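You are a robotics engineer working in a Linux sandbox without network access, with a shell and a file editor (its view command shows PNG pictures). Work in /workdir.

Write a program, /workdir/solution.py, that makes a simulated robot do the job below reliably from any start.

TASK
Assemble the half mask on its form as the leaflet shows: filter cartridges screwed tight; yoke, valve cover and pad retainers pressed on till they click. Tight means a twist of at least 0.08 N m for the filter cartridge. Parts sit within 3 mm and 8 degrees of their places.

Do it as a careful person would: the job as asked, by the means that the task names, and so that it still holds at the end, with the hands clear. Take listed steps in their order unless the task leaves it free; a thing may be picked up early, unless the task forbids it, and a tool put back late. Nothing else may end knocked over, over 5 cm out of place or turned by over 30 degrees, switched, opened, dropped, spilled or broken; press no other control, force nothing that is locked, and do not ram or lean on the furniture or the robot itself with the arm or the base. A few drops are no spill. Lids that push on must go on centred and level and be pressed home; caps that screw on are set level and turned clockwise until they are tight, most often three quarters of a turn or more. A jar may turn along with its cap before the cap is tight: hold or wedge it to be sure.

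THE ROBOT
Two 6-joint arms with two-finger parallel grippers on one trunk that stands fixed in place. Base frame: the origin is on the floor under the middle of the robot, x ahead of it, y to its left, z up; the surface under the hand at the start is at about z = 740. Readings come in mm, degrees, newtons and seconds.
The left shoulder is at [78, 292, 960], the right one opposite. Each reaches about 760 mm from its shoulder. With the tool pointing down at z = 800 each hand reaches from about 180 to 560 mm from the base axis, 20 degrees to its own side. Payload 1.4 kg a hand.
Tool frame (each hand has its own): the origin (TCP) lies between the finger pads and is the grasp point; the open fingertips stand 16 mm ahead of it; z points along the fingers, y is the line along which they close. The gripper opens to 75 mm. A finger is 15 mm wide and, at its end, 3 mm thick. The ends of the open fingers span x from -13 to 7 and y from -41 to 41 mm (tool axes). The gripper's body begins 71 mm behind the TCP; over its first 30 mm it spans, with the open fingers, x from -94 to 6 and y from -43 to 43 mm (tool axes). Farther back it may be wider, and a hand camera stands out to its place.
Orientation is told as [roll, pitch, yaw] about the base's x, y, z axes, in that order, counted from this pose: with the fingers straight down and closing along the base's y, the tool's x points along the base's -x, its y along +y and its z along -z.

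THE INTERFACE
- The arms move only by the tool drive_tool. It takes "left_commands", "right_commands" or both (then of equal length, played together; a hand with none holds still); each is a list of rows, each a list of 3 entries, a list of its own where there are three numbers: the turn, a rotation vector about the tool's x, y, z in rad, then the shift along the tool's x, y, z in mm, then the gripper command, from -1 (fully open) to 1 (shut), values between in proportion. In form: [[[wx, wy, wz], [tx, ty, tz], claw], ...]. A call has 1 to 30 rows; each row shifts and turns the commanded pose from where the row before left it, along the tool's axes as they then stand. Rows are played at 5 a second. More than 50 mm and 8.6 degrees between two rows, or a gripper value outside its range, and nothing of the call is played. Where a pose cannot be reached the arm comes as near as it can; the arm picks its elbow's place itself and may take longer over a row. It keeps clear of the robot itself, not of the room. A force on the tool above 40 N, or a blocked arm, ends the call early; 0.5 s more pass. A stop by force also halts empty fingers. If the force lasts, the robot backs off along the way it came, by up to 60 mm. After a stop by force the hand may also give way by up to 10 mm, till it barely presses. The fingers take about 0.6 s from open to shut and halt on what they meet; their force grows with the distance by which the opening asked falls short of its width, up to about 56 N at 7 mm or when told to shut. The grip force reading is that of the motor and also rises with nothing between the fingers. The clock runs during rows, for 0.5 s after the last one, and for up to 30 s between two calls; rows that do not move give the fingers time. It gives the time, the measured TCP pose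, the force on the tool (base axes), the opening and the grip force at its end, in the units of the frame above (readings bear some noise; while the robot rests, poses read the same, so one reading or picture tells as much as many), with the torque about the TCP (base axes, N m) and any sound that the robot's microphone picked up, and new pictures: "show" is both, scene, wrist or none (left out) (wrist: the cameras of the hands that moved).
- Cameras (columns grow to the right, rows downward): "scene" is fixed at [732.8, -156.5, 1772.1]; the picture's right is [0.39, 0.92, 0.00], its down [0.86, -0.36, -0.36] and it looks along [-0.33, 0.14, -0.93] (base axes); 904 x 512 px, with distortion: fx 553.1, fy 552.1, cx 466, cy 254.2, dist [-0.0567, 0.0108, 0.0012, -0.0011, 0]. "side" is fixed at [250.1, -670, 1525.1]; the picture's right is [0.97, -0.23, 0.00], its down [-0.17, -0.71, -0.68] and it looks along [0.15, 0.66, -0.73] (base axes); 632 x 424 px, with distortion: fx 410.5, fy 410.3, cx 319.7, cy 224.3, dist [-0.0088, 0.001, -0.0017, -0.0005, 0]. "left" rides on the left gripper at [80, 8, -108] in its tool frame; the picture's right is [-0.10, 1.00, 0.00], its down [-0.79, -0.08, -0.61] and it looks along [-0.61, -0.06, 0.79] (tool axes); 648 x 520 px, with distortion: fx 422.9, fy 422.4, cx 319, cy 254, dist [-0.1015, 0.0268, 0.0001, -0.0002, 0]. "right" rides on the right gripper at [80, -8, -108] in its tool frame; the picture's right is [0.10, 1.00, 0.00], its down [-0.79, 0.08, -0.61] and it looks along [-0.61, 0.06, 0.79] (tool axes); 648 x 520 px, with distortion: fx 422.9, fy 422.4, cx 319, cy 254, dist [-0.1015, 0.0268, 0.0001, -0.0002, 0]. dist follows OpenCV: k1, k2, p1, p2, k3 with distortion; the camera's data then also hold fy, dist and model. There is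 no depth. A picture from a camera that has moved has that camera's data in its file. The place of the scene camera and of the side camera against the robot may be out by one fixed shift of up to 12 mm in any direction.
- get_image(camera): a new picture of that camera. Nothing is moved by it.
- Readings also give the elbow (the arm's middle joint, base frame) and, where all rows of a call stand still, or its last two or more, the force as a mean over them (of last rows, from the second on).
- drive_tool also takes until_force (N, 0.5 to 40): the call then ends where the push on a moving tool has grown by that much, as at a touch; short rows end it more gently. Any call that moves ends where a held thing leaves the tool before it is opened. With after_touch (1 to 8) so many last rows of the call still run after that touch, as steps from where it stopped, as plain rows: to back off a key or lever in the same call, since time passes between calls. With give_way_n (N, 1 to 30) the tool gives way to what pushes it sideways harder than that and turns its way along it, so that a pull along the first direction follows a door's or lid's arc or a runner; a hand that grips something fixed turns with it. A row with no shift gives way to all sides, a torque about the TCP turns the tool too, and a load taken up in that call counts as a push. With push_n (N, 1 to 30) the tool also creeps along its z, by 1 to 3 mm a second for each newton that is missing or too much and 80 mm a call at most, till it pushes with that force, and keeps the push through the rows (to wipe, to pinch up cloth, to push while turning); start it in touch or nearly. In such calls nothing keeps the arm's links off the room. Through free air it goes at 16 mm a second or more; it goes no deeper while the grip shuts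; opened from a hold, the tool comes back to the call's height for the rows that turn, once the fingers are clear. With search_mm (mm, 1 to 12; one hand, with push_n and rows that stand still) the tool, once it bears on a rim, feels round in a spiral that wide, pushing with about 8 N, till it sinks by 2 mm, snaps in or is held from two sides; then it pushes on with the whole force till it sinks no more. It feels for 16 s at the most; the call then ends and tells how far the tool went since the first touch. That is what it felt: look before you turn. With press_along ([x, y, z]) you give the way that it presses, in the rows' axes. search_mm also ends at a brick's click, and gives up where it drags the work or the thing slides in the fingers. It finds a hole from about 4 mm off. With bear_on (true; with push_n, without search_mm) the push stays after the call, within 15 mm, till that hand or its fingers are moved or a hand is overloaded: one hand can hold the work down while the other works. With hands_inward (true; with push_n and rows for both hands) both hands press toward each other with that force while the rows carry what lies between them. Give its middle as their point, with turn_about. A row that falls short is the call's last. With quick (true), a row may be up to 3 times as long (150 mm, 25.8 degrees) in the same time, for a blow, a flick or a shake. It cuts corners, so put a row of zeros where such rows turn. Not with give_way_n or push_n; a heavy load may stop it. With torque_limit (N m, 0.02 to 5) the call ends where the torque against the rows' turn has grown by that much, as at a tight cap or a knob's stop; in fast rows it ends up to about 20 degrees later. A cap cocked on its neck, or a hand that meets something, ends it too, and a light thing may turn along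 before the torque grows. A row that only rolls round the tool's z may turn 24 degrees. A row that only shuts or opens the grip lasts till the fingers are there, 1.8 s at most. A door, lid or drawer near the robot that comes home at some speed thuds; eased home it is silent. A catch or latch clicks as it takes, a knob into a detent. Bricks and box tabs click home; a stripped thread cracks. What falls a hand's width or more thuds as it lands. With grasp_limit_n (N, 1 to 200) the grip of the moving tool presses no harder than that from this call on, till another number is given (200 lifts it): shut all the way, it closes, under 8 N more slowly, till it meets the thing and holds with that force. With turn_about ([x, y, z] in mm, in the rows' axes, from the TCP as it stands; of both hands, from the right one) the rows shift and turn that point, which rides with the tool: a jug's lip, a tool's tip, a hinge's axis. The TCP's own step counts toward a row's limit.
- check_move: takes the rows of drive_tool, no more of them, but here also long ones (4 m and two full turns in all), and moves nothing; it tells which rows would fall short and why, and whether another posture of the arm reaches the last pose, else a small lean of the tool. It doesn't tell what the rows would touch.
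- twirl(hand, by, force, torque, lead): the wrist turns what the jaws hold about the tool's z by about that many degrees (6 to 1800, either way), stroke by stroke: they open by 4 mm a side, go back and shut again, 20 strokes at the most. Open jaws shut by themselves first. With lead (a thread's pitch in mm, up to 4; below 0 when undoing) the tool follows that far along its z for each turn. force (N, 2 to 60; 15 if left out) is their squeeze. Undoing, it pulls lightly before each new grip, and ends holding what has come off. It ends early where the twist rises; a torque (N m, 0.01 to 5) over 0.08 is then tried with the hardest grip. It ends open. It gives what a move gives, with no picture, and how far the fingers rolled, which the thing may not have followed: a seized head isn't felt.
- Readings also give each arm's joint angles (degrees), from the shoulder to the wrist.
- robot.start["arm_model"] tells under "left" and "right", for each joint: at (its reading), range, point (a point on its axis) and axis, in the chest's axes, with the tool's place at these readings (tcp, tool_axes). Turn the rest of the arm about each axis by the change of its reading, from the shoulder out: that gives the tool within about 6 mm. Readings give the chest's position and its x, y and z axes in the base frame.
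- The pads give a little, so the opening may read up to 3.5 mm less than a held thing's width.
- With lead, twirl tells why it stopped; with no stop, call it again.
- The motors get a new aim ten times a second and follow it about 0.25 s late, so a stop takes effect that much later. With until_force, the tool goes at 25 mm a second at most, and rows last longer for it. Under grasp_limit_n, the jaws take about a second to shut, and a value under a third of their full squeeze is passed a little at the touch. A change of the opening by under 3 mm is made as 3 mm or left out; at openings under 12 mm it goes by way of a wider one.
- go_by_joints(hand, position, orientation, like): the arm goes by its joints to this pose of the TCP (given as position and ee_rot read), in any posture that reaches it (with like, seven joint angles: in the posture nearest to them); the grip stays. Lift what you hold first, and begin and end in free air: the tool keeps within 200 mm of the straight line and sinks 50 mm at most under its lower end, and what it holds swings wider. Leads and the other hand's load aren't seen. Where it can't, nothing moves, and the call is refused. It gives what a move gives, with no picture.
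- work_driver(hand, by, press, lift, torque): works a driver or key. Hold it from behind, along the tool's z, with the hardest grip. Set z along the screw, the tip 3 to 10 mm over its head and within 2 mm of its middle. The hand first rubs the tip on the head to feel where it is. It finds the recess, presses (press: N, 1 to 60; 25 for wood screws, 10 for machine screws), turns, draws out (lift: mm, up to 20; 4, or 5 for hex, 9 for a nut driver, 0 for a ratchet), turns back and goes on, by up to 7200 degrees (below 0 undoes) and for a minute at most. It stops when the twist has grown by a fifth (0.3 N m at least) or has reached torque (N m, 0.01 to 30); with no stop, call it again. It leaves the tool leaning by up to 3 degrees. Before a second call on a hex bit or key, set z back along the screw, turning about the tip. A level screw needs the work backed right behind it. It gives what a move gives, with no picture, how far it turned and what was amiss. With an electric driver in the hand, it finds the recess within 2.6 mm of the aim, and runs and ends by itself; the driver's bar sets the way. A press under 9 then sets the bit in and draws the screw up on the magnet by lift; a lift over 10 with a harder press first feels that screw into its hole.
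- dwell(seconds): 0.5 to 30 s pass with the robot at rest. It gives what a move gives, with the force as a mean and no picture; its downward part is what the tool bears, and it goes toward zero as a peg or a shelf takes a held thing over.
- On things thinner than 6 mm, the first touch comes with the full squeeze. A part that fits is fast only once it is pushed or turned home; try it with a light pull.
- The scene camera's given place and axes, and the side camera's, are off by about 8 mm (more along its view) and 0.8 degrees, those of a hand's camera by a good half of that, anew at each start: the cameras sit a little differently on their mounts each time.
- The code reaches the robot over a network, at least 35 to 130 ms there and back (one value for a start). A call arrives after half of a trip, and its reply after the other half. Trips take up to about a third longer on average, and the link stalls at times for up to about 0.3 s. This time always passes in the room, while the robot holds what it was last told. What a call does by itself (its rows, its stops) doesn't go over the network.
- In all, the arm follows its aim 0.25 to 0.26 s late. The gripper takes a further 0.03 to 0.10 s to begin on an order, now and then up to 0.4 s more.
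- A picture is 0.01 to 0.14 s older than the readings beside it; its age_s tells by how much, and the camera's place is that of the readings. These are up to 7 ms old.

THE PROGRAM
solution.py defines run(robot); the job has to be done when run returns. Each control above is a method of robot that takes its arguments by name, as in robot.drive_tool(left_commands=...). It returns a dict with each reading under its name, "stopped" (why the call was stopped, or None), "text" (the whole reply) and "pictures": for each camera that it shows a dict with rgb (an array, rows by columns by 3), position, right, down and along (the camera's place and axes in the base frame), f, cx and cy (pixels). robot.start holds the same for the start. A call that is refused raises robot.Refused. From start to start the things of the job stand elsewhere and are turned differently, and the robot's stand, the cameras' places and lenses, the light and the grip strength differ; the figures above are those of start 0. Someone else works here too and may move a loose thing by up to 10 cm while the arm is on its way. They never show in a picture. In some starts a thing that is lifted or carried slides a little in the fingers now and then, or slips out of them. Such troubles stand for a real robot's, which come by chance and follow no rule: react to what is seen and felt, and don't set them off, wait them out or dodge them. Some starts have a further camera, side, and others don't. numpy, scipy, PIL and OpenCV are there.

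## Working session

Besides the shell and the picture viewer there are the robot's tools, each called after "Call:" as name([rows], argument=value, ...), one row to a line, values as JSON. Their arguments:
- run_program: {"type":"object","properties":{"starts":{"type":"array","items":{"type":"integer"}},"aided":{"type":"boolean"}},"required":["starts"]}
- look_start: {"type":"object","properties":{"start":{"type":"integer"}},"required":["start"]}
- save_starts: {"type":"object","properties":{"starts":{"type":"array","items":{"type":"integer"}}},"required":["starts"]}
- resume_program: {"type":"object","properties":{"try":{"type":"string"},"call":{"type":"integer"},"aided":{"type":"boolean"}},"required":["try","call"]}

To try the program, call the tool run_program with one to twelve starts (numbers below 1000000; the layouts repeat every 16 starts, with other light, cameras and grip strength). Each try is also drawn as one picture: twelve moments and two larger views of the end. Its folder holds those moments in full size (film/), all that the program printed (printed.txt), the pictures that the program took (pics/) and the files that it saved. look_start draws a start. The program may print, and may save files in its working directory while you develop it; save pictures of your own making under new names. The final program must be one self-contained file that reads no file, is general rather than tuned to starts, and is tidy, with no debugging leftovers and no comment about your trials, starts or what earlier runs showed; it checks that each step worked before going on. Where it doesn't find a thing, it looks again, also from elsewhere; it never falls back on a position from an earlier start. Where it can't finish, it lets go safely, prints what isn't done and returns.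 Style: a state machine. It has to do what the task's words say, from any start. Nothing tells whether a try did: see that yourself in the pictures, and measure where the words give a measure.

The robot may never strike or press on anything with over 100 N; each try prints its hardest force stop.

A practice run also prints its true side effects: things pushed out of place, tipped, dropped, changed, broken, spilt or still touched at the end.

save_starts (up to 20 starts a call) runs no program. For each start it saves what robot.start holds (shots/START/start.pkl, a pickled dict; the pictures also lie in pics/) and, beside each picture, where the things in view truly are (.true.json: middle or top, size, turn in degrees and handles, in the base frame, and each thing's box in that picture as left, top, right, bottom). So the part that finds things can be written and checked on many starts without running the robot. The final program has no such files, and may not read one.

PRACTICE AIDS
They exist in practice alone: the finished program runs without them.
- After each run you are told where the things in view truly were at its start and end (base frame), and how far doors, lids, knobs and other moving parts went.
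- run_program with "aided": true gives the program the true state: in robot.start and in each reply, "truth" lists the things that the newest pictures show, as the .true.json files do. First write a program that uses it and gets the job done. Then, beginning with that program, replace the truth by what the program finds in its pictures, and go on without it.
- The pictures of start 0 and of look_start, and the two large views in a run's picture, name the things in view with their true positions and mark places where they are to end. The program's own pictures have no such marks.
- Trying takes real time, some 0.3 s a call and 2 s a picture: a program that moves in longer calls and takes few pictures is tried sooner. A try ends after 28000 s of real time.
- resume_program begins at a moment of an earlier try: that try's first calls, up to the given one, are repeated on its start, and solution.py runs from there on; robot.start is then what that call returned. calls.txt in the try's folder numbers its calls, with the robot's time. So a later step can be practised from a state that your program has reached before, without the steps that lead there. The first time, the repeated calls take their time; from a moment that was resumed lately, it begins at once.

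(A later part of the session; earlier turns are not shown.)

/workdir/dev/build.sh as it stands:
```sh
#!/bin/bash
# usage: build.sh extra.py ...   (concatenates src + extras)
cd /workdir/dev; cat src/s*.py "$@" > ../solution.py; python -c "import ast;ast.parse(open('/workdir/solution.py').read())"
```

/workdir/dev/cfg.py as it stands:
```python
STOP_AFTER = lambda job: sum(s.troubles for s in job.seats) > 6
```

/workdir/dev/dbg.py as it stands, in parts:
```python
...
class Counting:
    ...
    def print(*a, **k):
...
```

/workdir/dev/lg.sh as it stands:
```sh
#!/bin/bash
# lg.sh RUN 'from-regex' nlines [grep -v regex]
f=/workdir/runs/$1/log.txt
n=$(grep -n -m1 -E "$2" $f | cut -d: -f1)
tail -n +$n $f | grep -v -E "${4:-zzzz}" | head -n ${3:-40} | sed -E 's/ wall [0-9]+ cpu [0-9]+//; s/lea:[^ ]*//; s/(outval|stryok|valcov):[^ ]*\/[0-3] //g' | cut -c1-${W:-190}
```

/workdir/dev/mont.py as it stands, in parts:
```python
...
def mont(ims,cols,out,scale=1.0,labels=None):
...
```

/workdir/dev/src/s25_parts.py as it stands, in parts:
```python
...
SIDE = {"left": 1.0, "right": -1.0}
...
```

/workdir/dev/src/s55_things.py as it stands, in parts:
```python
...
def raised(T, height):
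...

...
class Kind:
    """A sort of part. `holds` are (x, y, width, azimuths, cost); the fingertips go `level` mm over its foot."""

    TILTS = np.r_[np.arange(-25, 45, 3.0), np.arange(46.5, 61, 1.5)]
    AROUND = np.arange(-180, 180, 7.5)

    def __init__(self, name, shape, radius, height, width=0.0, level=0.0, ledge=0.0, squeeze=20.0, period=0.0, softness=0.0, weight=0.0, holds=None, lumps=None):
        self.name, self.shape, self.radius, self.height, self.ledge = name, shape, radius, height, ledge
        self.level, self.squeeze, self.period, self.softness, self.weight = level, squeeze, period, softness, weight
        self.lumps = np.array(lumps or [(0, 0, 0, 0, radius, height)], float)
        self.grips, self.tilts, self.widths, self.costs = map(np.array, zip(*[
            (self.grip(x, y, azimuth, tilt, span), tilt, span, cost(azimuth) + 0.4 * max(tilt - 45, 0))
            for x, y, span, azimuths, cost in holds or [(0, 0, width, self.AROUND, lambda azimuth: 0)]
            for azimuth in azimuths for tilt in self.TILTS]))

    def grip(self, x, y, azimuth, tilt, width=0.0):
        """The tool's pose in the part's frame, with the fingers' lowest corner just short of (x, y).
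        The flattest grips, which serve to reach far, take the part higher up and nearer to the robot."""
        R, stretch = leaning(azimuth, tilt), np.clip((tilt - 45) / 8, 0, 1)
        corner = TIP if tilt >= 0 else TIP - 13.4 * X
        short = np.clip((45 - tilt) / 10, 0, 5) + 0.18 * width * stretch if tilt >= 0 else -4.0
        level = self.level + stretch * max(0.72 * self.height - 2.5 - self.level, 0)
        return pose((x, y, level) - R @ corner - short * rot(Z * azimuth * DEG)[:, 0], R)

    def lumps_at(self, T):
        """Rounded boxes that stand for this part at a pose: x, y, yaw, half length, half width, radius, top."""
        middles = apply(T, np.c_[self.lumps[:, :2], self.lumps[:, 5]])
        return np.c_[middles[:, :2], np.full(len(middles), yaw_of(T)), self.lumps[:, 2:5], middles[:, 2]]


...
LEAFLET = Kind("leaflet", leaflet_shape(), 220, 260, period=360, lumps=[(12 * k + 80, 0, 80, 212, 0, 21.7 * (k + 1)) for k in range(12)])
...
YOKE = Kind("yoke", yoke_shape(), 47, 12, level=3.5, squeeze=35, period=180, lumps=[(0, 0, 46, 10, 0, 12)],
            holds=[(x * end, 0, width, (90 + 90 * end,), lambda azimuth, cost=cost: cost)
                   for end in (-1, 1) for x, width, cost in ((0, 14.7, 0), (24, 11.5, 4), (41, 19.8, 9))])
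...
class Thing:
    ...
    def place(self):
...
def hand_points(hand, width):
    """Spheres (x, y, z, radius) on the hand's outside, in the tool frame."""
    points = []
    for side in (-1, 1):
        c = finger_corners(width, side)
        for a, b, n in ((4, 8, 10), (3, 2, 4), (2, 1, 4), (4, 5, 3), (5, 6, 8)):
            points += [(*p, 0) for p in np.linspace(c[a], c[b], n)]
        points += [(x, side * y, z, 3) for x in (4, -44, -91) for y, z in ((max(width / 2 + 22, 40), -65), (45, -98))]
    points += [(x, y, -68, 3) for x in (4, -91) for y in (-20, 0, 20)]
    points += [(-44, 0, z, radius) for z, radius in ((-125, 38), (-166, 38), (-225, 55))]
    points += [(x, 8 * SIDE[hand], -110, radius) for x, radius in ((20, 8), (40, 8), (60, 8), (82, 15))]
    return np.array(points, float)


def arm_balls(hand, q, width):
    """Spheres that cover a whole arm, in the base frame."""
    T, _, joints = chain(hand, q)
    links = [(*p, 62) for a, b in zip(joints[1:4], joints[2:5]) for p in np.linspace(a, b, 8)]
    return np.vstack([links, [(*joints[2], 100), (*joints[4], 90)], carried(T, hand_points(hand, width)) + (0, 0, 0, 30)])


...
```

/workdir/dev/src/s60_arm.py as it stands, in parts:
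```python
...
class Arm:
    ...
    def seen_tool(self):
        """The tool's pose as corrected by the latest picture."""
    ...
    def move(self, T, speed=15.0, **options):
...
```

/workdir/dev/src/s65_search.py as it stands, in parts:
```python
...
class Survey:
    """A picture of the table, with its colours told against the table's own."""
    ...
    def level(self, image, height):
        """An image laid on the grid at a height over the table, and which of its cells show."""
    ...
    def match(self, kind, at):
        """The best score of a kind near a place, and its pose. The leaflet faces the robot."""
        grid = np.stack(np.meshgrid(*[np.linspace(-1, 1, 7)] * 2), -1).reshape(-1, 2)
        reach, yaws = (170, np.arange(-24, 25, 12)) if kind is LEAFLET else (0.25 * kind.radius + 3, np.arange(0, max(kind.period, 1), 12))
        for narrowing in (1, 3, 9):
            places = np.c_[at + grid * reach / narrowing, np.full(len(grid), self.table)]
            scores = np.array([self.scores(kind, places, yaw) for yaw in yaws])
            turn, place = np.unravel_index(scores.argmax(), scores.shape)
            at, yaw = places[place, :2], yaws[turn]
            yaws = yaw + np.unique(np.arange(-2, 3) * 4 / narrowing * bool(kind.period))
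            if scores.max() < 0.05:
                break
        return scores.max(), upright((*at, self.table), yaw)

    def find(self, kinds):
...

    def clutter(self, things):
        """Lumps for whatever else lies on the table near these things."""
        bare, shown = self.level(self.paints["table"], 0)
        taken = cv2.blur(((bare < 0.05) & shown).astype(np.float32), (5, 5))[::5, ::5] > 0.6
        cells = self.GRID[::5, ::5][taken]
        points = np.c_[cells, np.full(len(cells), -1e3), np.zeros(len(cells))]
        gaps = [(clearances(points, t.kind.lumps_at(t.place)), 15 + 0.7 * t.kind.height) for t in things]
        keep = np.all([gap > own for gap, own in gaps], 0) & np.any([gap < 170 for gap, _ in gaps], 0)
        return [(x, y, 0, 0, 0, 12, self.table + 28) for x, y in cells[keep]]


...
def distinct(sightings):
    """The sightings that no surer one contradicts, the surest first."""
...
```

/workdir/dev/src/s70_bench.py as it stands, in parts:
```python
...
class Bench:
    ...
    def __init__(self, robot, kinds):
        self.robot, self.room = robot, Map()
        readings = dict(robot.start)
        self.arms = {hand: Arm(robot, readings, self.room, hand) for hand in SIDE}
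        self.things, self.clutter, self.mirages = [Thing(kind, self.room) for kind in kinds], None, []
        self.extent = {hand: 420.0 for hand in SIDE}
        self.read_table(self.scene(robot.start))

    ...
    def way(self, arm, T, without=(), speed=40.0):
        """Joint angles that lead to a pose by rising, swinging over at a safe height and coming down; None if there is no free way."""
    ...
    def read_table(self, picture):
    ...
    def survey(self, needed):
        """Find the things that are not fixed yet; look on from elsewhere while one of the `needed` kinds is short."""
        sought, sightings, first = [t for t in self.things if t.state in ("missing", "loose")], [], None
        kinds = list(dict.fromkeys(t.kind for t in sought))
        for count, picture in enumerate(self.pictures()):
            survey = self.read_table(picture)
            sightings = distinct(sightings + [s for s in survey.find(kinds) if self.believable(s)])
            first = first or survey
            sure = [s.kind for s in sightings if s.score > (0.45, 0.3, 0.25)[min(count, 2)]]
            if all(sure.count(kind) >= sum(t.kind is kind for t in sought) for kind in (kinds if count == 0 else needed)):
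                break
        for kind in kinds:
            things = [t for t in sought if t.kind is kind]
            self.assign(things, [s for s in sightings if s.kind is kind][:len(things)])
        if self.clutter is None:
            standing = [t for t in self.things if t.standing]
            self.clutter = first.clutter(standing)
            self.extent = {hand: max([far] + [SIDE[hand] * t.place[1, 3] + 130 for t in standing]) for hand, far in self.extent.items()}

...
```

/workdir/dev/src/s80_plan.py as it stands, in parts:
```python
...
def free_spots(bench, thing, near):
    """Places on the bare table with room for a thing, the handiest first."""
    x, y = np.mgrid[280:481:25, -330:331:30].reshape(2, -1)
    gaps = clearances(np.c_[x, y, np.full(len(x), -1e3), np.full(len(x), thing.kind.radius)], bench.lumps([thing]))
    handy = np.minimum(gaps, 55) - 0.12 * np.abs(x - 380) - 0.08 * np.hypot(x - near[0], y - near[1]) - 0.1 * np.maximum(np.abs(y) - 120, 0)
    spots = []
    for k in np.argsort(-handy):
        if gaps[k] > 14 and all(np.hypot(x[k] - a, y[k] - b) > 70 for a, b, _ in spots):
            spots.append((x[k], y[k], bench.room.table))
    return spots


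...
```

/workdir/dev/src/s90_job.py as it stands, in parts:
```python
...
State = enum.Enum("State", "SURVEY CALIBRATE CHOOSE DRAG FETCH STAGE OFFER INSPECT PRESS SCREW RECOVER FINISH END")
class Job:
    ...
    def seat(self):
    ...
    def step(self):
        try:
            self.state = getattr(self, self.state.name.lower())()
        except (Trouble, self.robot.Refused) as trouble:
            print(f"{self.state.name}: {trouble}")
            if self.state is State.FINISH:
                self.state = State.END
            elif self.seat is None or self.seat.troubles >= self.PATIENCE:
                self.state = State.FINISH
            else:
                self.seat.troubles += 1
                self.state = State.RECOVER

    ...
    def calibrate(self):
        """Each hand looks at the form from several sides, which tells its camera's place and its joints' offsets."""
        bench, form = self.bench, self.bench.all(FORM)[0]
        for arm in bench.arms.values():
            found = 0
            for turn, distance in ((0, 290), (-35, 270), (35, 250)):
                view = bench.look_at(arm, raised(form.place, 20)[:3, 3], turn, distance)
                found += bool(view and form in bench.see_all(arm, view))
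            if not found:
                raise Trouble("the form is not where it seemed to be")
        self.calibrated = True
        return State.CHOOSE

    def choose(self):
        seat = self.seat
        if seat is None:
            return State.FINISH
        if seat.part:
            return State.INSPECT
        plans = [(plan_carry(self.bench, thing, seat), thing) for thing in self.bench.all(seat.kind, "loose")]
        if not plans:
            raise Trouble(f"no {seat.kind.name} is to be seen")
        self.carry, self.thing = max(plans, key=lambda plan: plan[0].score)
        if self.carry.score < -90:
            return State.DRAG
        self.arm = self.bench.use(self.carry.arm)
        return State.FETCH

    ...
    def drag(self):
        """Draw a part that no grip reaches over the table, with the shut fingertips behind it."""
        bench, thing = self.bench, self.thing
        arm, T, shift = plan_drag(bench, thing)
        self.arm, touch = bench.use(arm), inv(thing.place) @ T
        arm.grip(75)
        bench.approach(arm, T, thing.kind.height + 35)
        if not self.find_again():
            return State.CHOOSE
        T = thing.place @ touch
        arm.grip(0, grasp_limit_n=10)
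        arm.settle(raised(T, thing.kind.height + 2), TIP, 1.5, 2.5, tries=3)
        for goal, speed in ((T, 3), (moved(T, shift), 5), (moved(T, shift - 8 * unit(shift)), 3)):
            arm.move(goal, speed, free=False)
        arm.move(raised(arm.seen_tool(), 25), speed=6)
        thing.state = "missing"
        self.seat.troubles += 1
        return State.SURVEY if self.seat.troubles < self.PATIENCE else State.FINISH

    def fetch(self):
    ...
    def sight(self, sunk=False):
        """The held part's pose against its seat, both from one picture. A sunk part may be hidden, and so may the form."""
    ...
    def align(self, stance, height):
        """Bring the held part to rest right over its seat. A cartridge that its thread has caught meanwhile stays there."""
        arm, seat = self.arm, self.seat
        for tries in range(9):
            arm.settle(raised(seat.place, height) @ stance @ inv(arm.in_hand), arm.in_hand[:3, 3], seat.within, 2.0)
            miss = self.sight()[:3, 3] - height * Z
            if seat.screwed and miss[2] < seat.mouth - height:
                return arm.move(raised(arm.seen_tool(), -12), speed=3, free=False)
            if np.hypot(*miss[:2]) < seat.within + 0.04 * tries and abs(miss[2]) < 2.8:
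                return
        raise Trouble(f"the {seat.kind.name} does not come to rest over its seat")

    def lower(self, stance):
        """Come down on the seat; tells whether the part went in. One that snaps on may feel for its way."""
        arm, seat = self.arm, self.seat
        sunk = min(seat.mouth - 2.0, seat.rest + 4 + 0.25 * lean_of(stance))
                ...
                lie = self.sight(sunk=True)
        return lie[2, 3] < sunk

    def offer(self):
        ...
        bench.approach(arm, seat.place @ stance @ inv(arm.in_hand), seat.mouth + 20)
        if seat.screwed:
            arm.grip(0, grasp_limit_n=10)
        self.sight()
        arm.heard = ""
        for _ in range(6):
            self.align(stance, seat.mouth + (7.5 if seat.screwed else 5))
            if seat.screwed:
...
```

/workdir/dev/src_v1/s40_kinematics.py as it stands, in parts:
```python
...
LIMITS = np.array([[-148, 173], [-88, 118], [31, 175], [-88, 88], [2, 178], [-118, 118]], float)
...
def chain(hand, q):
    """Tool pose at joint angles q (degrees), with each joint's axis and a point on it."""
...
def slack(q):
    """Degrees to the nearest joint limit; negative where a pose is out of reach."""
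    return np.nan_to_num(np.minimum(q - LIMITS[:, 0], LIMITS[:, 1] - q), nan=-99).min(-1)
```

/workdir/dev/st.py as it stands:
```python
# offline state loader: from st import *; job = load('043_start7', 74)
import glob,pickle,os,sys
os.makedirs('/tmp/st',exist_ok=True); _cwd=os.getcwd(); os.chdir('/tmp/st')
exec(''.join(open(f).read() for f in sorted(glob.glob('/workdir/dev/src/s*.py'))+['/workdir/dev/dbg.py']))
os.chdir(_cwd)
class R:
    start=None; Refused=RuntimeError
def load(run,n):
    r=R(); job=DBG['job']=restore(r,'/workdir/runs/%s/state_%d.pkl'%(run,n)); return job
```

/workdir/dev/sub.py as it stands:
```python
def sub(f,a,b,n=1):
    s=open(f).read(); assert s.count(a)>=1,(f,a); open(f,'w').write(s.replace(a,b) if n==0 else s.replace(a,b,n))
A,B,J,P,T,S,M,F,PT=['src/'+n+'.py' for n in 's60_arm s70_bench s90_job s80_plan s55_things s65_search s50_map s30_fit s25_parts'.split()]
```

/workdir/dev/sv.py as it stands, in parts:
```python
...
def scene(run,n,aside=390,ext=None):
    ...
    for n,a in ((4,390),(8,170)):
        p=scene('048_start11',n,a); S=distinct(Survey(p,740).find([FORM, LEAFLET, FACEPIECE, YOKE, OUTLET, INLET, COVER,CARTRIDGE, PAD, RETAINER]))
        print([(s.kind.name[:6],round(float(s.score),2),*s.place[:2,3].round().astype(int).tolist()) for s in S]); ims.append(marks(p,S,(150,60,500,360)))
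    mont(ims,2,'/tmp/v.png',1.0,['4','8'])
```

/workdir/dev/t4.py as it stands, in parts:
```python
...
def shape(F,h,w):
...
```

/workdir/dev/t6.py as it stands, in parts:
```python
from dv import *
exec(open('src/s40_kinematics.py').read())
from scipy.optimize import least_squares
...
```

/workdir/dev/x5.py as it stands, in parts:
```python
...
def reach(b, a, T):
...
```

```bash
cd /workdir/dev; python - <<'E'
from sub import *
K='src/s40_kinematics.py'
sub(T,"np.arange(46.5, 61, 1.5)]","np.arange(46.5, 52, 1.5), np.arange(52, 61.0)]")
sub(T,"0.18 * width * stretch","0.06 * width * stretch")
sub(T,"(60, 8), (82, 15))","(60, 8), (82, 12))")
sub(T,"""    T, _, joints = chain(hand, q)
    links = [(*p, 62) for a, b in zip(joints[1:4], joints[2:5]) for p in np.linspace(a, b, 8)]
    return np.vstack([links, [(*joints[2], 100), (*joints[4], 90)], carried""","""    T, axes, joints = chain(hand, q)
    links = [(*p, 62) for a, b in zip(joints[1:4], joints[2:5]) for p in np.linspace(a, b, 8)]
    motors = [(*joints[2], 100), (*joints[4], 90), (*joints[4] + 60 * SIDE[hand] * axes[4], 80)]
    return np.vstack([links, motors, carried""")
sub(K,'''    """Degrees to the nearest joint limit; negative where a pose is out of reach."""
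    return np.nan_to_num(np.minimum(q - LIMITS[:, 0], LIMITS[:, 1] - q), nan=-99).min(-1)''','''    """Degrees to the nearest joint limit; negative where a pose is out of reach. The elbow's count less, as a straight arm is unsteady."""
    return np.nan_to_num(np.minimum(q - LIMITS[:, 0], LIMITS[:, 1] - q) * (1, 1, 0.65, 1, 1, 1), nan=-99).min(-1)''')
sub(S,"np.linspace(-1, 1, 7)] * 2","np.linspace(-1, 1, 9)] * 2")
sub(S,"""        reach, yaws = (170, np.arange(-24, 25, 12)) if kind is LEAFLET else (0.25 * kind.radius + 3, np.arange(0, max(kind.period, 1), 12))
""","""        reach = {LEAFLET: 170, YOKE: 30}.get(kind, 0.25 * kind.radius + 3)
        yaws = np.arange(-24, 25, 12) if kind is LEAFLET else np.arange(0, max(kind.period, 1), 12)
""")
sub(S,'''    def clutter(self, things):''','''    def room_at(self, x, y):
        """How far (mm) the table is seen to be bare round each of these places."""
        bare, shown = self.level(self.paints["table"], 0)
        free = ndimage.distance_transform_edt((cv2.blur(bare, (3, 3)) > 0.15) & shown) * self.STEP
        return ndimage.map_coordinates(free, (np.c_[x, y] - self.GRID[0, 0]).T / self.STEP, order=1)

    def clutter(self, things):''')
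sub(B,"self.read_table(self.scene(robot.start))","self.overview = self.read_table(self.scene(robot.start))")
sub(B,"""        sought, sightings, first = [t for t in self.things if t.state in ("missing", "loose")], [], None""","""        sought, sightings = [t for t in self.things if t.state in ("missing", "loose")], []""")
sub(B,"""            first = first or survey
""","""            if count == 0:
                self.overview = survey
""")
sub(B,"self.clutter = first.clutter(standing)","self.clutter = self.overview.clutter(standing)")
sub(P,"""    handy = np.minimum(gaps, 55) -""","""    bare = bench.overview.room_at(x, y) - thing.kind.radius
    handy = np.minimum(gaps, 55) - 100 * (bare < 5) -""")
sub(J,"""        self.calibrated = True
        return State.CHOOSE""","""        self.calibrated = True
        return State.SURVEY""")
sub(J,"""            miss = self.sight()[:3, 3] - height * Z
""","""            miss = self.sight()[:3, 3] - raised(stance, height)[:3, 3]
""")
sub(J,'''        """Come down on the seat; tells whether the part went in. One that snaps on may feel for its way."""''','''        """Come down on the seat; gives None if the part went in, else how it lies. One that snaps on may feel for its way."""''')
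sub(J,"        return lie[2, 3] < sunk\n","        return None if lie[2, 3] < sunk else lie\n")
sub(J,"""            if seat.screwed:
                break
            if self.lower(stance):
                break
            arm.move(raised(arm.seen_tool(), 12), speed=4)
""","""            stuck = None if seat.screwed else self.lower(stance)
            if stuck is None:
                break
            off_the_rim = np.clip(12 * (stuck[:2, 2] - stance[:2, 2]), -0.7, 0.7)
            stance[:2, 3] = np.clip(stance[:2, 3] + off_the_rim, -1.4, 1.4)
            arm.move(raised(arm.seen_tool(), 12), speed=4)
""")
E
grep -n "Survey" dbg.py; cat > t20.py <<'E'
from sv import *
from mont import mont
ims=[]
for run,n in (('048_start11',4),('048_start9',4),('048_start1',4),('048_start12',4)):
    n=int(sorted(glob.glob('/workdir/runs/%s/pics/*_scene.png'%run))[1].split('/')[-1][:3])
    p=scene(run,n,390); t=time.time(); sv=Survey(p,740); S=distinct(sv.find([YOKE])); print(run,[(round(float(s.score),2),*s.place[:2,3].round().astype(int).tolist()) for s in S],time.time()-t)
    g=sv.GRID.reshape(-1,2); r=sv.room_at(g[:,0],g[:,1]).reshape(sv.GRID.shape[:2]); im=sv.level(p.rgb,0)[0].astype(np.uint8).copy(); im[r<1]=im[r<1]//2+np.array((120,0,0),np.uint8); ims.append(im[::-1,::-1])
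mont(ims,2,'/tmp/v.png',1.3,list('abcd'))
E
python t20.py
```

```text
048_start11 [(0.71, 480, 84), (0.26, 408, -84), (0.21, 815, -307)] 0.8103201389312744
048_start9 [(0.56, 552, 323), (0.24, 768, -251), (0.22, 446, 280), (0.22, 765, -299)] 0.7631106376647949
048_start1 [(0.73, 612, 230), (0.26, 734, -206), (0.26, 264, 86), (0.25, 734, -256)] 0.7229852676391602
048_start12 [(0.72, 589, 423), (0.24, 730, -11), (0.22, 728, -63)] 0.784186601638794
```

View /tmp/v.png

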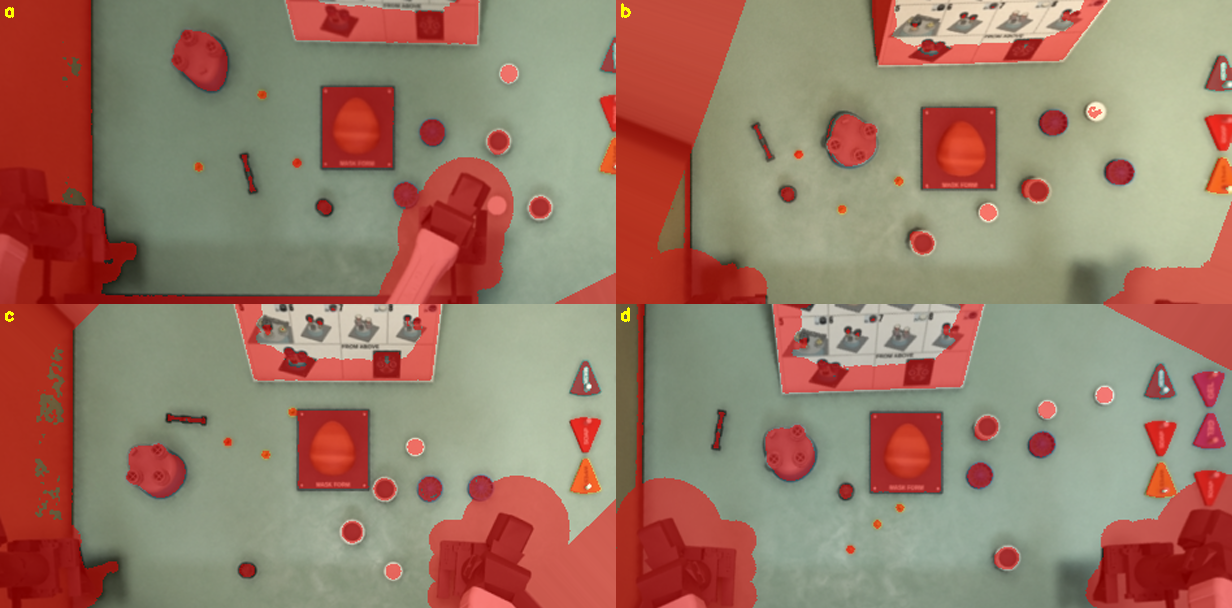

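```bash
cd /workdir/dev; python - <<'E'
from sub import *
sub(S,'''    def room_at(self, x, y):
        """How far (mm) the table is seen to be bare round each of these places."""
        bare, shown = self.level(self.paints["table"], 0)
        free = ndimage.distance_transform_edt((cv2.blur(bare, (3, 3)) > 0.15) & shown) * self.STEP
        return ndimage.map_coordinates(free, (np.c_[x, y] - self.GRID[0, 0]).T / self.STEP, order=1)
''','''    def openness(self):
        """How far (mm) the table is seen to be bare round each cell of the grid."""
        bare, shown = self.level(self.paints["table"], 0)
        return (ndimage.distance_transform_edt((cv2.blur(bare, (3, 3)) > 0.15) & shown) * self.STEP).astype(np.float32)
''')
sub(B,"self.overview = self.read_table(self.scene(robot.start))","self.openness = self.read_table(self.scene(robot.start)).openness()")
sub(B,"""sought, sightings = [t for t in self.things if t.state in ("missing", "loose")], []""","""sought, sightings, first = [t for t in self.things if t.state in ("missing", "loose")], [], None""")
sub(B,"""            if count == 0:
                self.overview = survey
""","""            first = first or survey
""")
sub(B,"self.clutter = self.overview.clutter(standing)","self.clutter = first.clutter(standing)")
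sub(B,"""        if self.clutter is None:
""","""        self.openness = first.openness()
        if self.clutter is None:
""")
sub(P,"bench.overview.room_at(x, y) - thing.kind.radius","ndimage.map_coordinates(bench.openness, (np.c_[x, y] - Survey.GRID[0, 0]).T / Survey.STEP, order=1) - thing.kind.radius")
sub(J,"""            if self.state is State.FINISH:
                self.state = State.END
            elif self.seat is None or self.seat.troubles >= self.PATIENCE:
                self.state = State.FINISH
""","""            if self.state is State.FINISH:
                self.state = State.END
            elif self.seat is None or self.seat.troubles >= self.PATIENCE + 3:
                self.state = State.FINISH
""")
sub(J,"""        if seat is None:
            return State.FINISH
""","""        if seat is None or seat.troubles >= self.PATIENCE:
            return State.FINISH
""")
sub(J,"        return State.SURVEY if self.seat.troubles < self.PATIENCE else State.FINISH\n","        return State.SURVEY\n")
E
./build.sh dbg.py cfg.py; timeout 550 python pl.py 4 15 1 12
```

```text
4 form 545,-17 | DRAG left q[ -8.  84.  37.   5.  70. -74.] [-94. -34.   0.] | yoke(757,355/-67 r699) -99 | retainer(774,-307/0 r714) 5 t56 stage | 7s
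15 form 550,-21 | yoke(370,209/169 r323) 7 t32 | inlet va(733,323/0 r673) 20 t52 stage | valve co(678,16/0 r680) 8 t58 stage | cartridg(744,-292/0 r684) 17 t56 stage | 6s
1 form 541,-109 | DRAG left q[ 5. 69. 48. 33. 89. -3.] [-88.   0.   0.] | yoke(624,222/-95 r569) -99 | DRAG left q[29. 82. 37.  8. 90. 30.] [-53.  92.   0.] | inlet va(643,-25/0 r644) -99 | 5s
12 form 535,-9 | yoke(604,414/-9 r555) 10 t35 | dust pad(688,-477/0 r652) 19 t48 stage | 6s
```

Call:
run_program(starts=[100,101,102,103,104,105,106,107], aided=true)

```text
start 100: the program ran to its end; ended at 1406 s after 890 calls; force stops 0; side effects: none; picture: runs/049_start100/film.png
truly, at the start (base frame, mm): mask facepiece middle [514.0, 200.0, 773.0], turned 164.0 degrees; inlet valve middle [670.0, 222.0, 748.0], turned -19.0 degrees; inlet valve middle [364.0, 174.0, 748.0], turned -176.0 degrees; outlet valve middle [526.0, 342.0, 748.0], turned 57.0 degrees; dust pad middle [352.0, 17.0, 745.0], turned -83.0 degrees; dust pad middle [501.0, -179.0, 745.0], turned 177.0 degrees; valve cover middle [579.0, 382.0, 752.0], turned 178.0 degrees; strap yoke middle [757.0, 355.0, 746.0], turned -67.0 degrees; filter cartridge middle [432.0, 52.0, 758.0], turned -171.0 degrees; pad retainer middle [492.0, -420.0, 747.0], turned 139.0 degrees; filter cartridge middle [407.0, -175.0, 758.0], turned -44.0 degrees; pad retainer middle [774.0, -307.0, 747.0], turned 93.0 degrees; yellow wedge middle [493.0, -609.0, 753.0], turned 180.0 degrees; red wedge middle [475.0, -722.0, 753.0], turned -3.0 degrees; red wedge middle [590.0, -609.0, 753.0], turned 0.0 degrees
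truly, at the end (base frame, mm): mask facepiece middle [554.0, -20.0, 783.0], turned -91.0 degrees; inlet valve middle [556.0, -60.0, 820.0], turned -54.0 degrees; outlet valve middle [515.0, -19.0, 820.0], turned 14.0 degrees; dust pad middle [558.0, 20.0, 844.0], turned -63.0 degrees; dust pad middle [556.0, -61.0, 844.0], turned -162.0 degrees; valve cover middle [514.0, -20.0, 821.0], turned 137.0 degrees; strap yoke middle [595.0, -21.0, 808.0], turned -91.0 degrees; filter cartridge middle [556.0, -60.0, 826.0], turned 2.0 degrees; pad retainer middle [557.0, 20.0, 845.0], turned 179.0 degrees; filter cartridge middle [557.0, 20.0, 826.0], turned 145.0 degrees; pad retainer middle [556.0, -60.0, 845.0], turned 113.0 degrees; yellow wedge middle [493.0, -609.0, 753.0], turned 180.0 degrees
FETCH: the fingers met the yoke badly, at 19 mm

start 101: the program ran to its end; ended at 1257 s after 912 calls; force stops 0; side effects: none; picture: runs/049_start101/film.png
truly, at the start (base frame, mm): mask facepiece middle [326.0, 177.0, 773.0], turned -85.0 degrees; inlet valve middle [362.0, 288.0, 748.0], turned 16.0 degrees; inlet valve middle [475.0, 474.0, 748.0], turned -10.0 degrees; outlet valve middle [266.0, 282.0, 748.0], turned 108.0 degrees; dust pad middle [441.0, 37.0, 745.0], turned -65.0 degrees; dust pad middle [491.0, -53.0, 745.0], turned 95.0 degrees; valve cover middle [630.0, 423.0, 752.0], turned -81.0 degrees; strap yoke middle [540.0, 315.0, 746.0], turned 8.0 degrees; filter cartridge middle [618.0, 11.0, 758.0], turned -122.0 degrees; pad retainer middle [422.0, -255.0, 747.0], turned -45.0 degrees; filter cartridge middle [328.0, 55.0, 758.0], turned 41.0 degrees; pad retainer middle [566.0, -236.0, 747.0], turned 31.0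 degrees; yellow wedge middle [493.0, -409.0, 753.0], turned 180.0 degrees; red wedge middle [475.0, -522.0, 753.0], turned -3.0 degrees; red wedge middle [590.0, -409.0, 753.0], turned 0.0 degrees; yellow wedge middle [493.0, -635.0, 753.0], turned -177.0 degrees
truly, at the end (base frame, mm): mask facepiece middle [554.0, 180.0, 783.0], turned -90.0 degrees; inlet valve middle [557.0, 140.0, 820.0], turned -4.0 degrees; inlet valve middle [556.0, 220.0, 820.0], turned -35.0 degrees; dust pad middle [556.0, 220.0, 844.0], turned -36.0 degrees; dust pad middle [557.0, 141.0, 844.0], turned 109.0 degrees; valve cover middle [514.0, 180.0, 821.0], turned -97.0 degrees; strap yoke middle [595.0, 181.0, 808.0], turned -91.0 degrees; filter cartridge middle [556.0, 140.0, 826.0], turned 87.0 degrees; pad retainer middle [556.0, 140.0, 845.0], turned 24.0 degrees; filter cartridge middle [556.0, 220.0, 826.0], turned -89.0 degrees; pad retainer middle [556.0, 220.0, 845.0], turned 111.0 degrees; yellow wedge middle [493.0, -409.0, 753.0], turned 180.0 degrees; red wedge middle [475.0, -522.0, 753.0], turned -3.0 degrees; yellow wedge middle [493.0, -635.0, 753.0], turned -177.0 degrees; red wedge middle [590.0, -409.0, 753.0], turned 0.0 degrees; purple wedge middle [608.0, -523.0, 753.0], turned 177.0 degrees

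start 102: the program ran to its end; ended at 1151 s after 791 calls; force stops 0; side effects: none; picture: runs/049_start102/film.png
truly, at the start (base frame, mm): mask facepiece middle [584.0, 98.0, 773.0], turned -93.0 degrees; inlet valve middle [474.0, 23.0, 748.0], turned 118.0 degrees; inlet valve middle [416.0, 12.0, 748.0], turned -50.0 degrees; outlet valve middle [517.0, 232.0, 748.0], turned 135.0 degrees; dust pad middle [379.0, -85.0, 745.0], turned 36.0 degrees; dust pad middle [336.0, -224.0, 745.0], turned -86.0 degrees; valve cover middle [344.0, -3.0, 752.0], turned 90.0 degrees; strap yoke middle [325.0, 112.0, 746.0], turned -60.0 degrees; filter cartridge middle [470.0, -255.0, 758.0], turned -6.0 degrees; pad retainer middle [241.0, -309.0, 747.0], turned 74.0 degrees; filter cartridge middle [478.0, -375.0, 758.0], turned 152.0 degrees; pad retainer middle [597.0, -337.0, 747.0], turned 102.0 degrees
truly, at the end (base frame, mm): mask facepiece middle [554.0, -120.0, 783.0], turned -91.0 degrees; inlet valve middle [556.0, -160.0, 820.0], turned 94.0 degrees; inlet valve middle [557.0, -80.0, 820.0], turned -66.0 degrees; outlet valve middle [515.0, -120.0, 820.0], turned 101.0 degrees; dust pad middle [557.0, -81.0, 844.0], turned 27.0 degrees; dust pad middle [555.0, -160.0, 844.0], turned -81.0 degrees; valve cover middle [514.0, -119.0, 821.0], turned 65.0 degrees; strap yoke middle [595.0, -121.0, 808.0], turned -91.0 degrees; filter cartridge middle [556.0, -160.0, 826.0], turned 154.0 degrees; pad retainer middle [556.0, -160.0, 845.0], turned 10.0 degrees; filter cartridge middle [557.0, -80.0, 826.0], turned 3.0 degrees; pad retainer middle [557.0, -80.0, 845.0], turned 121.0 degrees

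start 103: the program ran to its end; ended at 1199 s after 765 calls; force stops 0; side effects: none; picture: runs/049_start103/film.png
truly, at the start (base frame, mm): mask facepiece middle [614.0, 17.0, 773.0], turned 180.0 degrees; inlet valve middle [453.0, 62.0, 748.0], turned -72.0 degrees; inlet valve middle [404.0, -163.0, 748.0], turned -98.0 degrees; outlet valve middle [460.0, 116.0, 748.0], turned -98.0 degrees; dust pad middle [378.0, -573.0, 745.0], turned 83.0 degrees; dust pad middle [476.0, -323.0, 745.0], turned 143.0 degrees; valve cover middle [387.0, 79.0, 752.0], turned -154.0 degrees; strap yoke middle [710.0, 213.0, 746.0], turned 143.0 degrees; filter cartridge middle [431.0, -15.0, 758.0], turned -99.0 degrees; pad retainer middle [395.0, -411.0, 747.0], turned 106.0 degrees; filter cartridge middle [388.0, -266.0, 758.0], turned 74.0 degrees; pad retainer middle [653.0, -435.0, 747.0], turned 107.0 degrees
truly, at the end (base frame, mm): mask facepiece middle [554.0, -170.0, 783.0], turned -91.0 degrees; inlet valve middle [556.0, -210.0, 820.0], turned -114.0 degrees; inlet valve middle [557.0, -130.0, 820.0], turned -106.0 degrees; outlet valve middle [514.0, -170.0, 820.0], turned -131.0 degrees; dust pad middle [557.0, -130.0, 844.0], turned 144.0 degrees; dust pad middle [555.0, -211.0, 844.0], turned 163.0 degrees; valve cover middle [514.0, -169.0, 821.0], turned 169.0 degrees; strap yoke middle [595.0, -171.0, 808.0], turned 89.0 degrees; filter cartridge middle [557.0, -130.0, 826.0], turned 59.0 degrees; pad retainer middle [557.0, -130.0, 845.0], turned 151.0 degrees; filter cartridge middle [555.0, -210.0, 826.0], turned -113.0 degrees; pad retainer middle [555.0, -210.0, 845.0], turned 122.0 degrees

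start 104: the program ran to its end; ended at 1562 s after 966 calls; force stops 0; side effects: none; picture: runs/049_start104/film.png
truly, at the start (base frame, mm): mask facepiece middle [717.0, 336.0, 773.0], turned 65.0 degrees; inlet valve middle [597.0, 337.0, 748.0], turned 170.0 degrees; inlet valve middle [557.0, -199.0, 748.0], turned -86.0 degrees; outlet valve middle [520.0, 314.0, 748.0], turned 155.0 degrees; dust pad middle [486.0, -162.0, 745.0], turned -86.0 degrees; dust pad middle [337.0, -211.0, 745.0], turned 47.0 degrees; valve cover middle [532.0, 428.0, 752.0], turned -58.0 degrees; strap yoke middle [228.0, 97.0, 746.0], turned -140.0 degrees; filter cartridge middle [392.0, -98.0, 758.0], turned -154.0 degrees; pad retainer middle [418.0, -362.0, 747.0], turned 50.0 degrees; filter cartridge middle [375.0, -3.0, 758.0], turned -35.0 degrees; pad retainer middle [716.0, -327.0, 747.0], turned -121.0 degrees; yellow wedge middle [493.0, -609.0, 753.0], turned 180.0 degrees; red wedge middle [590.0, -609.0, 753.0], turned 0.0 degrees; red wedge middle [475.0, -722.0, 753.0], turned -3.0 degrees
truly, at the end (base frame, mm): mask facepiece middle [554.0, -20.0, 783.0], turned -91.0 degrees; inlet valve middle [557.0, 19.0, 820.0], turned 127.0 degrees; inlet valve middle [556.0, -60.0, 820.0], turned -67.0 degrees; outlet valve middle [514.0, -19.0, 820.0], turned 127.0 degrees; dust pad middle [556.0, -60.0, 844.0], turned -74.0 degrees; dust pad middle [557.0, 19.0, 844.0], turned 77.0 degrees; valve cover middle [514.0, -19.0, 821.0], turned -114.0 degrees; strap yoke middle [595.0, -21.0, 808.0], turned -91.0 degrees; filter cartridge middle [555.0, -60.0, 826.0], turned 0.0 degrees; pad retainer middle [557.0, 20.0, 845.0],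 turned 85.0 degrees; filter cartridge middle [557.0, 20.0, 826.0], turned 124.0 degrees; pad retainer middle [555.0, -60.0, 845.0], turned -109.0 degrees; yellow wedge middle [493.0, -609.0, 753.0], turned 180.0 degrees
FETCH: the yoke is not where it was
FETCH: the arm was stopped: right hand out of reach, approached as far as the arm can
PRESS: the yoke did not click home

start 105: the program ran to its end; ended at 483 s after 232 calls; force stops 0; side effects: none; picture: runs/049_start105/film.png
truly, at the start (base frame, mm): mask facepiece middle [576.0, 127.0, 773.0], turned -68.0 degrees; inlet valve middle [415.0, 144.0, 748.0], turned -125.0 degrees; inlet valve middle [480.0, 15.0, 748.0], turned -25.0 degrees; outlet valve middle [540.0, 243.0, 748.0], turned -43.0 degrees; dust pad middle [637.0, -425.0, 745.0], turned -122.0 degrees; dust pad middle [410.0, -184.0, 745.0], turned -63.0 degrees; valve cover middle [451.0, 266.0, 752.0], turned 53.0 degrees; strap yoke middle [569.0, 324.0, 746.0], turned 25.0 degrees; filter cartridge middle [345.0, -31.0, 758.0], turned 30.0 degrees; pad retainer middle [612.0, -331.0, 747.0], turned -14.0 degrees; filter cartridge middle [461.0, -284.0, 758.0], turned 167.0 degrees; pad retainer middle [501.0, -478.0, 747.0], turned 121.0 degrees; yellow wedge middle [493.0, -709.0, 753.0], turned 180.0 degrees
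truly, at the end (base frame, mm): mask facepiece middle [554.0, -121.0, 783.0], turned -90.0 degrees; inlet valve middle [415.0, 144.0, 748.0], turned -125.0 degrees; inlet valve middle [480.0, 15.0, 748.0], turned -25.0 degrees; outlet valve middle [540.0, 243.0, 748.0], turned -43.0 degrees; dust pad middle [637.0, -425.0, 745.0], turned -122.0 degrees; dust pad middle [410.0, -184.0, 745.0], turned -63.0 degrees; valve cover middle [451.0, 266.0, 752.0], turned 53.0 degrees; strap yoke middle [594.0, -120.0, 813.0], turned -90.0 degrees; filter cartridge middle [345.0, -31.0, 758.0], turned 30.0 degrees; pad retainer middle [612.0, -331.0, 747.0], turned -14.0 degrees; filter cartridge middle [461.0, -284.0, 758.0], turned 167.0 degrees; pad retainer middle [501.0, -478.0, 747.0], turned 121.0 degrees
INSPECT: the yoke is not on its seat
DRAG: the yoke is out of reach
DRAG: the yoke is not where it was
DRAG: the yoke is out of reach
DRAG: the yoke is out of reach
DRAG: the yoke is out of reach
DRAG: the yoke is out of reach

start 106: the program ran to its end; ended at 422 s after 185 calls; force stops 0; side effects: none; picture: runs/049_start106/film.png
truly, at the start (base frame, mm): mask facepiece middle [548.0, 155.0, 773.0], turned 33.0 degrees; inlet valve middle [468.0, 276.0, 748.0], turned -82.0 degrees; inlet valve middle [350.0, -117.0, 748.0], turned 149.0 degrees; outlet valve middle [413.0, 226.0, 748.0], turned -16.0 degrees; dust pad middle [664.0, -327.0, 745.0], turned -9.0 degrees; dust pad middle [437.0, -296.0, 745.0], turned 98.0 degrees; valve cover middle [333.0, 145.0, 752.0], turned -115.0 degrees; strap yoke middle [623.0, 300.0, 746.0], turned -36.0 degrees; filter cartridge middle [438.0, -179.0, 758.0], turned -155.0 degrees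; pad retainer middle [431.0, -397.0, 747.0], turned 144.0 degrees; filter cartridge middle [438.0, -76.0, 758.0], turned 24.0 degrees; pad retainer middle [451.0, -537.0, 747.0], turned 179.0 degrees; yellow wedge middle [493.0, -659.0, 753.0], turned 180.0 degrees; red wedge middle [475.0, -772.0, 753.0], turned -3.0 degrees; red wedge middle [590.0, -659.0, 753.0], turned 0.0 degrees
truly, at the end (base frame, mm): mask facepiece middle [554.0, -71.0, 783.0], turned -90.0 degrees; inlet valve middle [468.0, 276.0, 748.0], turned -82.0 degrees; inlet valve middle [350.0, -117.0, 748.0], turned 149.0 degrees; outlet valve middle [413.0, 226.0, 748.0], turned -16.0 degrees; dust pad middle [664.0, -327.0, 745.0], turned -9.0 degrees; dust pad middle [437.0, -296.0, 745.0], turned 98.0 degrees; valve cover middle [333.0, 145.0, 752.0], turned -115.0 degrees; strap yoke middle [594.0, -71.0, 813.0], turned -90.0 degrees; filter cartridge middle [438.0, -179.0, 758.0], turned -155.0 degrees; pad retainer middle [431.0, -397.0, 747.0], turned 144.0 degrees; filter cartridge middle [438.0, -76.0, 758.0], turned 24.0 degrees; pad retainer middle [451.0, -537.0, 747.0], turned 179.0 degrees; yellow wedge middle [493.0, -659.0, 753.0], turned 180.0 degrees
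INSPECT: the yoke is not on its seat
DRAG: the yoke is out of reach
FETCH: the yoke is not where it was
DRAG: the yoke is out of reach
DRAG: the yoke is out of reach
DRAG: the yoke is out of reach
DRAG: the yoke is out of reach

start 107: the program ran to its end; ended at 1316 s after 813 calls; force stops 0; side effects: none; picture: runs/049_start107/film.png
truly, at the start (base frame, mm): mask facepiece middle [697.0, 179.0, 773.0], turned 113.0 degrees; inlet valve middle [464.0, 195.0, 748.0], turned 40.0 degrees; inlet valve middle [630.0, 49.0, 748.0], turned -33.0 degrees; outlet valve middle [475.0, -31.0, 748.0], turned -152.0 degrees; dust pad middle [378.0, -490.0, 745.0], turned -99.0 degrees; dust pad middle [677.0, -515.0, 745.0], turned -138.0 degrees; valve cover middle [370.0, -96.0, 752.0], turned -88.0 degrees; strap yoke middle [448.0, 79.0, 746.0], turned 14.0 degrees; filter cartridge middle [369.0, -586.0, 758.0], turned -81.0 degrees; pad retainer middle [400.0, -281.0, 747.0], turned 78.0 degrees; filter cartridge middle [517.0, -492.0, 758.0], turned -83.0 degrees; pad retainer middle [543.0, -342.0, 747.0], turned 27.0 degrees
truly, at the end (base frame, mm): mask facepiece middle [554.0, -170.0, 783.0], turned -91.0 degrees; inlet valve middle [557.0, -130.0, 820.0], turned -80.0 degrees; outlet valve middle [515.0, -170.0, 820.0], turned -168.0 degrees; dust pad middle [557.0, -131.0, 844.0], turned -43.0 degrees; dust pad middle [556.0, -211.0, 844.0], turned -156.0 degrees; valve cover middle [514.0, -169.0, 821.0], turned -114.0 degrees; strap yoke middle [595.0, -171.0, 808.0], turned 89.0 degrees; filter cartridge middle [555.0, -210.0, 826.0], turned 148.0 degrees; pad retainer middle [555.0, -210.0, 845.0], turned 78.0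 degrees; filter cartridge middle [557.0, -130.0, 826.0], turned 137.0 degrees; pad retainer middle [557.0, -130.0, 845.0], turned 47.0 degrees
STAGE: the facepiece slipped out of the fingers
```

```bash
cd /workdir/dev; for r in 105 106; do ./lg.sh 049_start$r 'OFFER yoke' 60 'settle|see facep|load yoke' | sed -E 's/\|.*//' | awk '/RECOVER/{exit} {print}' | cut -c1-140; done
```

```text
== c132 t238 OFFER yoke right 
   sight [ 0.27  1.1  29.74] [ -0.1  31.7 176.8]
   sight [ 0.69  0.01 13.3 ] [ -0.4  30.8 177.3]
   sight [-0.09 -0.37 13.78] [ -0.1  31.6 177.1]
   sight [-0.14 -0.49  6.03] [ -0.   30.8 177.2]
      grip [25.] moved [ 0.9 -0.5  0.2]
== c147 t258 INSPECT yoke right 
    v037 see yoke OK s 0.49 n 225 sur 1.4 at [ 611.7 -114.4  803. ] 90.7 drift [-0.  -1.2 -0.9]
   measure yoke [3.27 1.61 1.1 ]
      grip [75] moved [0.3 0.5 1.1]
    v038 see yoke OK s 0.60 n 294 sur 1.7 at [ 611.1 -115.1  803.9] 91.0 drift [-0.1 -0.2 -1.4]
   measure yoke [0.63 0.31 3.95]
    v039 see yoke OK s 0.56 n 323 sur 1.7 at [ 612.9 -114.   803.2] 90.6 drift [-0.9 -1.4 -1.6]
   measure yoke [ 3.11 -0.6   2.64]
    v040 see yoke OK s 0.63 n 299 sur 2.0 at [ 611.1 -114.9  803.9] 90.7 drift [ 0.3 -1.1 -1.5]
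   measure yoke [0.51 0.47 4.18]
!! INSPECT: the yoke is not on its seat
== c83 t173 OFFER yoke left 
   sight [-0.2   1.59 32.94] [-20.    0.2  -0.2]
   sight [ 0.03  0.49 12.37] [-20.4  -0.    0. ]
   sight [ 0.09 -0.7   6.11] [-20.8   0.3   0.5]
      relax [] moved [-0.1 -0.1  1.3]
== c101 t198 INSPECT yoke left 
    v023 see yoke OK s 0.53 n 206 sur 1.6 at [594.8 -61.5 804.2] 90.9 drift [ 1.1  2.  -1. ]
   measure yoke [-3.24  2.82  3.66]
      grip [75] moved [ 1.  -0.4  1.4]
    v024 see yoke OK s 0.70 n 325 sur 1.2 at [595.8 -60.5 803.8] 90.4 drift [-0.2  0.4 -1.2]
   measure yoke [-1.38  0.09  3.76]
    v025 see yoke OK s 0.75 n 310 sur 1.7 at [595.5 -60.1 803.8] 90.1 drift [-0.   0.2 -1.6]
   measure yoke [-0.68  0.65  4.32]
    v026 see yoke OK s 0.60 n 323 sur 0.8 at [597.  -60.8 803.1] 90.6 drift [-0.5  0.3 -0.8]
   measure yoke [-2.92  0.12  3.12]
!! INSPECT: the yoke is not on its seat
```

```bash
cd /workdir/dev; python - <<'E'
import pickle,cv2,numpy as np
from mont import mont
ims=[]
for r,n in (('105',38),('105',39),('106',24),('106',25)):
    d=pickle.load(open('/workdir/runs/049_start%s/v%03d.pkl'%(r,n),'rb')); t=[t for t in d['truth'] if 'yoke' in t['name']][0]; print(t)
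    im=cv2.imread('/workdir/runs/049_start%s/v%03d.jpg'%(r,n))[:,:,::-1]; H,W=im.shape[:2]
    b=t.get('box') or t.get('picture box')
    g=(im[...,1]>240)&(im[...,0]<30); ys,xs=np.nonzero(g); cx,cy=int(np.median(xs)),int(np.median(ys))
    ims.append(im[max(cy-190,0):max(cy-190,0)+330,max(cx-240,0):max(cx-240,0)+480])
mont(ims,2,'/tmp/v.png',1.2,list('abcd'))
E
grep -h -A1 'plan yoke' /workdir/runs/04[89]*/log.txt | grep plan | cut -c1-90 | head -30; for f in /workdir/runs/04[6789]*/log.txt; do awk '/^==.*OFFER yoke/{o=1} /^==.*INSPECT yoke/{if(o)print s; o=0} o&&/sight/{s=$0}' $f; done | tr -s ' ' | tr '\n' ';'
```

```text
{'name': 'strap yoke', 'centre': [594.0, -120.0, 813.0], 'size': [92.0, 20.0, 12.0], 'yaw': -90.0, 'tilt': 20, 'foot_top_z': [804.0, 822.0]}
  plan yoke [604.94 229.18] 8.4 left tilt 23.0 w 14.7 spot [380.  30.]
  plan yoke [379.33  30.69] 13.4 right tilt 29.0 w 14.7 spot None
  plan yoke [621.03 311.99] 3.4 left tilt 35.0 w 11.5 spot None
  plan yoke [608.07 399.81] 7.2 left tilt 35.0 w 14.7 spot None
  plan yoke [616.37 397.4 ] 7.1 left tilt 35.0 w 14.7 spot None
  plan yoke [469.33  35.29] 12.3 right tilt 32.0 w 14.7 spot None
  plan yoke [370.43 198.52] 7.0 left tilt 35.0 w 14.7 spot None
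  plan yoke [723.03 357.08] 0.6 left tilt 41.0 w 11.5 spot None
  plan yoke [577.83 338.16] 6.3 left tilt 17.0 w 14.7 spot [ 305. -150.]
  plan yoke [ 303.61 -147.46] 11.3 right tilt 23.0 w 14.7 spot None
  plan yoke [733.67 337.  ] 1.4 left tilt 46.5 w 11.5 spot [480. 180.]
  plan yoke [731.88 338.83] 1.4 left tilt 46.5 w 11.5 spot [480. 180.]
  plan yoke [480.62 179.38] 6.4 left tilt 35.0 w 14.7 spot None
  plan yoke [542.47 304.08] 13.3 left tilt 23.0 w 14.7 spot None
  plan yoke [321.3  116.84] 10.6 right tilt 26.0 w 14.7 spot None
  plan yoke [711.14 203.37] 8.4 left tilt 48.0 w 11.5 spot [305. -90.]
  plan yoke [306.3 -95.1] 13.4 right tilt 20.0 w 14.7 spot None
  plan yoke [229.86  92.01] 3.3 left tilt 35.0 w 14.7 spot None
  plan yoke [288.33  91.83] 8.2 right tilt 26.0 w 14.7 spot None
  plan yoke [381.24 151.31] 7.4 right tilt 35.0 w 14.7 spot None
  plan yoke [582.23 330.45] 4.3 left tilt 23.0 w 14.7 spot [ 305. -150.]
  plan yoke [577.1  334.48] 4.3 left tilt 23.0 w 14.7 spot [ 305. -150.]
  plan yoke [ 304.39 -149.2 ] 9.3 right tilt 14.0 w 14.7 spot None
  plan yoke [617.93 312.4 ] 0.6 left tilt 35.0 w 11.5 spot None
  plan yoke [ 637.5  -199.17] 10.4 right tilt 32.0 w 14.7 spot None
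  plan yoke [449.49  83.16] 12.2 right tilt 29.0 w 14.7 spot None
 sight [-0.32 -0.7 5.37] [-20.5 0.2 0.1]; sight [-0.17 -0.32 5.72] [-8.1 -0.4 -0.3]; sight [ 0.27 -0.57 4.29] [ -0.3 25.5 178.1]; sight [ 0.05 -0.6 4.74] [ -0.2 -19.7 -178.7]; sight [-0.14 -0.68 5.08] [-12.3 0. 0.1]; sight [-0.01 -0.54 6.1 ] [-12. 0.1 -0.1]; sight [ 0.07 -0.57 5.6 ] [-12.3 -0. 0.1]; sight [ 0.21 -0.67 5.77] [-20.5 0.1 -0. ]; sight [ 0.87 -0.52 4.6 ] [ -0.6 25.9 178. ]; sight [-0.21 -0.65 5.83] [-20.4 0.1 0.2]; sight [-0.13 -0.51 5.74] [-12. -0.1 -0.2]; sight [ 0.29 -0.79 5.53] [-20.2 0.2 0. ]; sight [ 0.83 -0.61 5.67] [-20.1 0.5 -0. ]; sight [ 0. -0.65 5.74] [-12.2 -0.3 -0.2]; sight [-0.07 -0.63 5.79] [-21.2 0.6 -0.1]; sight [ 0.44 -0.81 5.75] [-12.5 0.4 0.2]; sight [-0.32 -0.51 5.96] [ 0.1 25.2 178. ]; sight [ 0.01 -0.64 5.7 ] [ 0.5 31.6 177.2]; sight [-0.38 -0.57 5.25] [ 0.2 -24.8 -178.1]; sight [ 0.27 -0.65 4.82] [-15.9 -0.1 -0.3]; sight [-0.15 -0.02 7.65] [-12.2 -0. -0.1]; sight [-0.02 -0.61 5.61] [-16.4 -0.2 -0.2]; sight [-0.14 -0.49 6.03] [ -0. 30.8 177.2]; sight [ 0.09 -0.7 6.11] [-20.8 0.3 0.5]; sight [ 0.06 -0.61 4.39] [-12.4 -0. 0.2];
numpy/_core/fromnumeric.py:3860: RuntimeWarning: Mean of empty slice.
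  return _methods._mean(a, axis=axis, dtype=dtype,
numpy/_core/_methods.py:144: RuntimeWarning: invalid value encountered in scalar divide
  ret = ret.dtype.type(ret / rcount)
Traceback (most recent call last):
  File "<stdin>", line 8, in <module>
ValueError: cannot convert float NaN to integer
```

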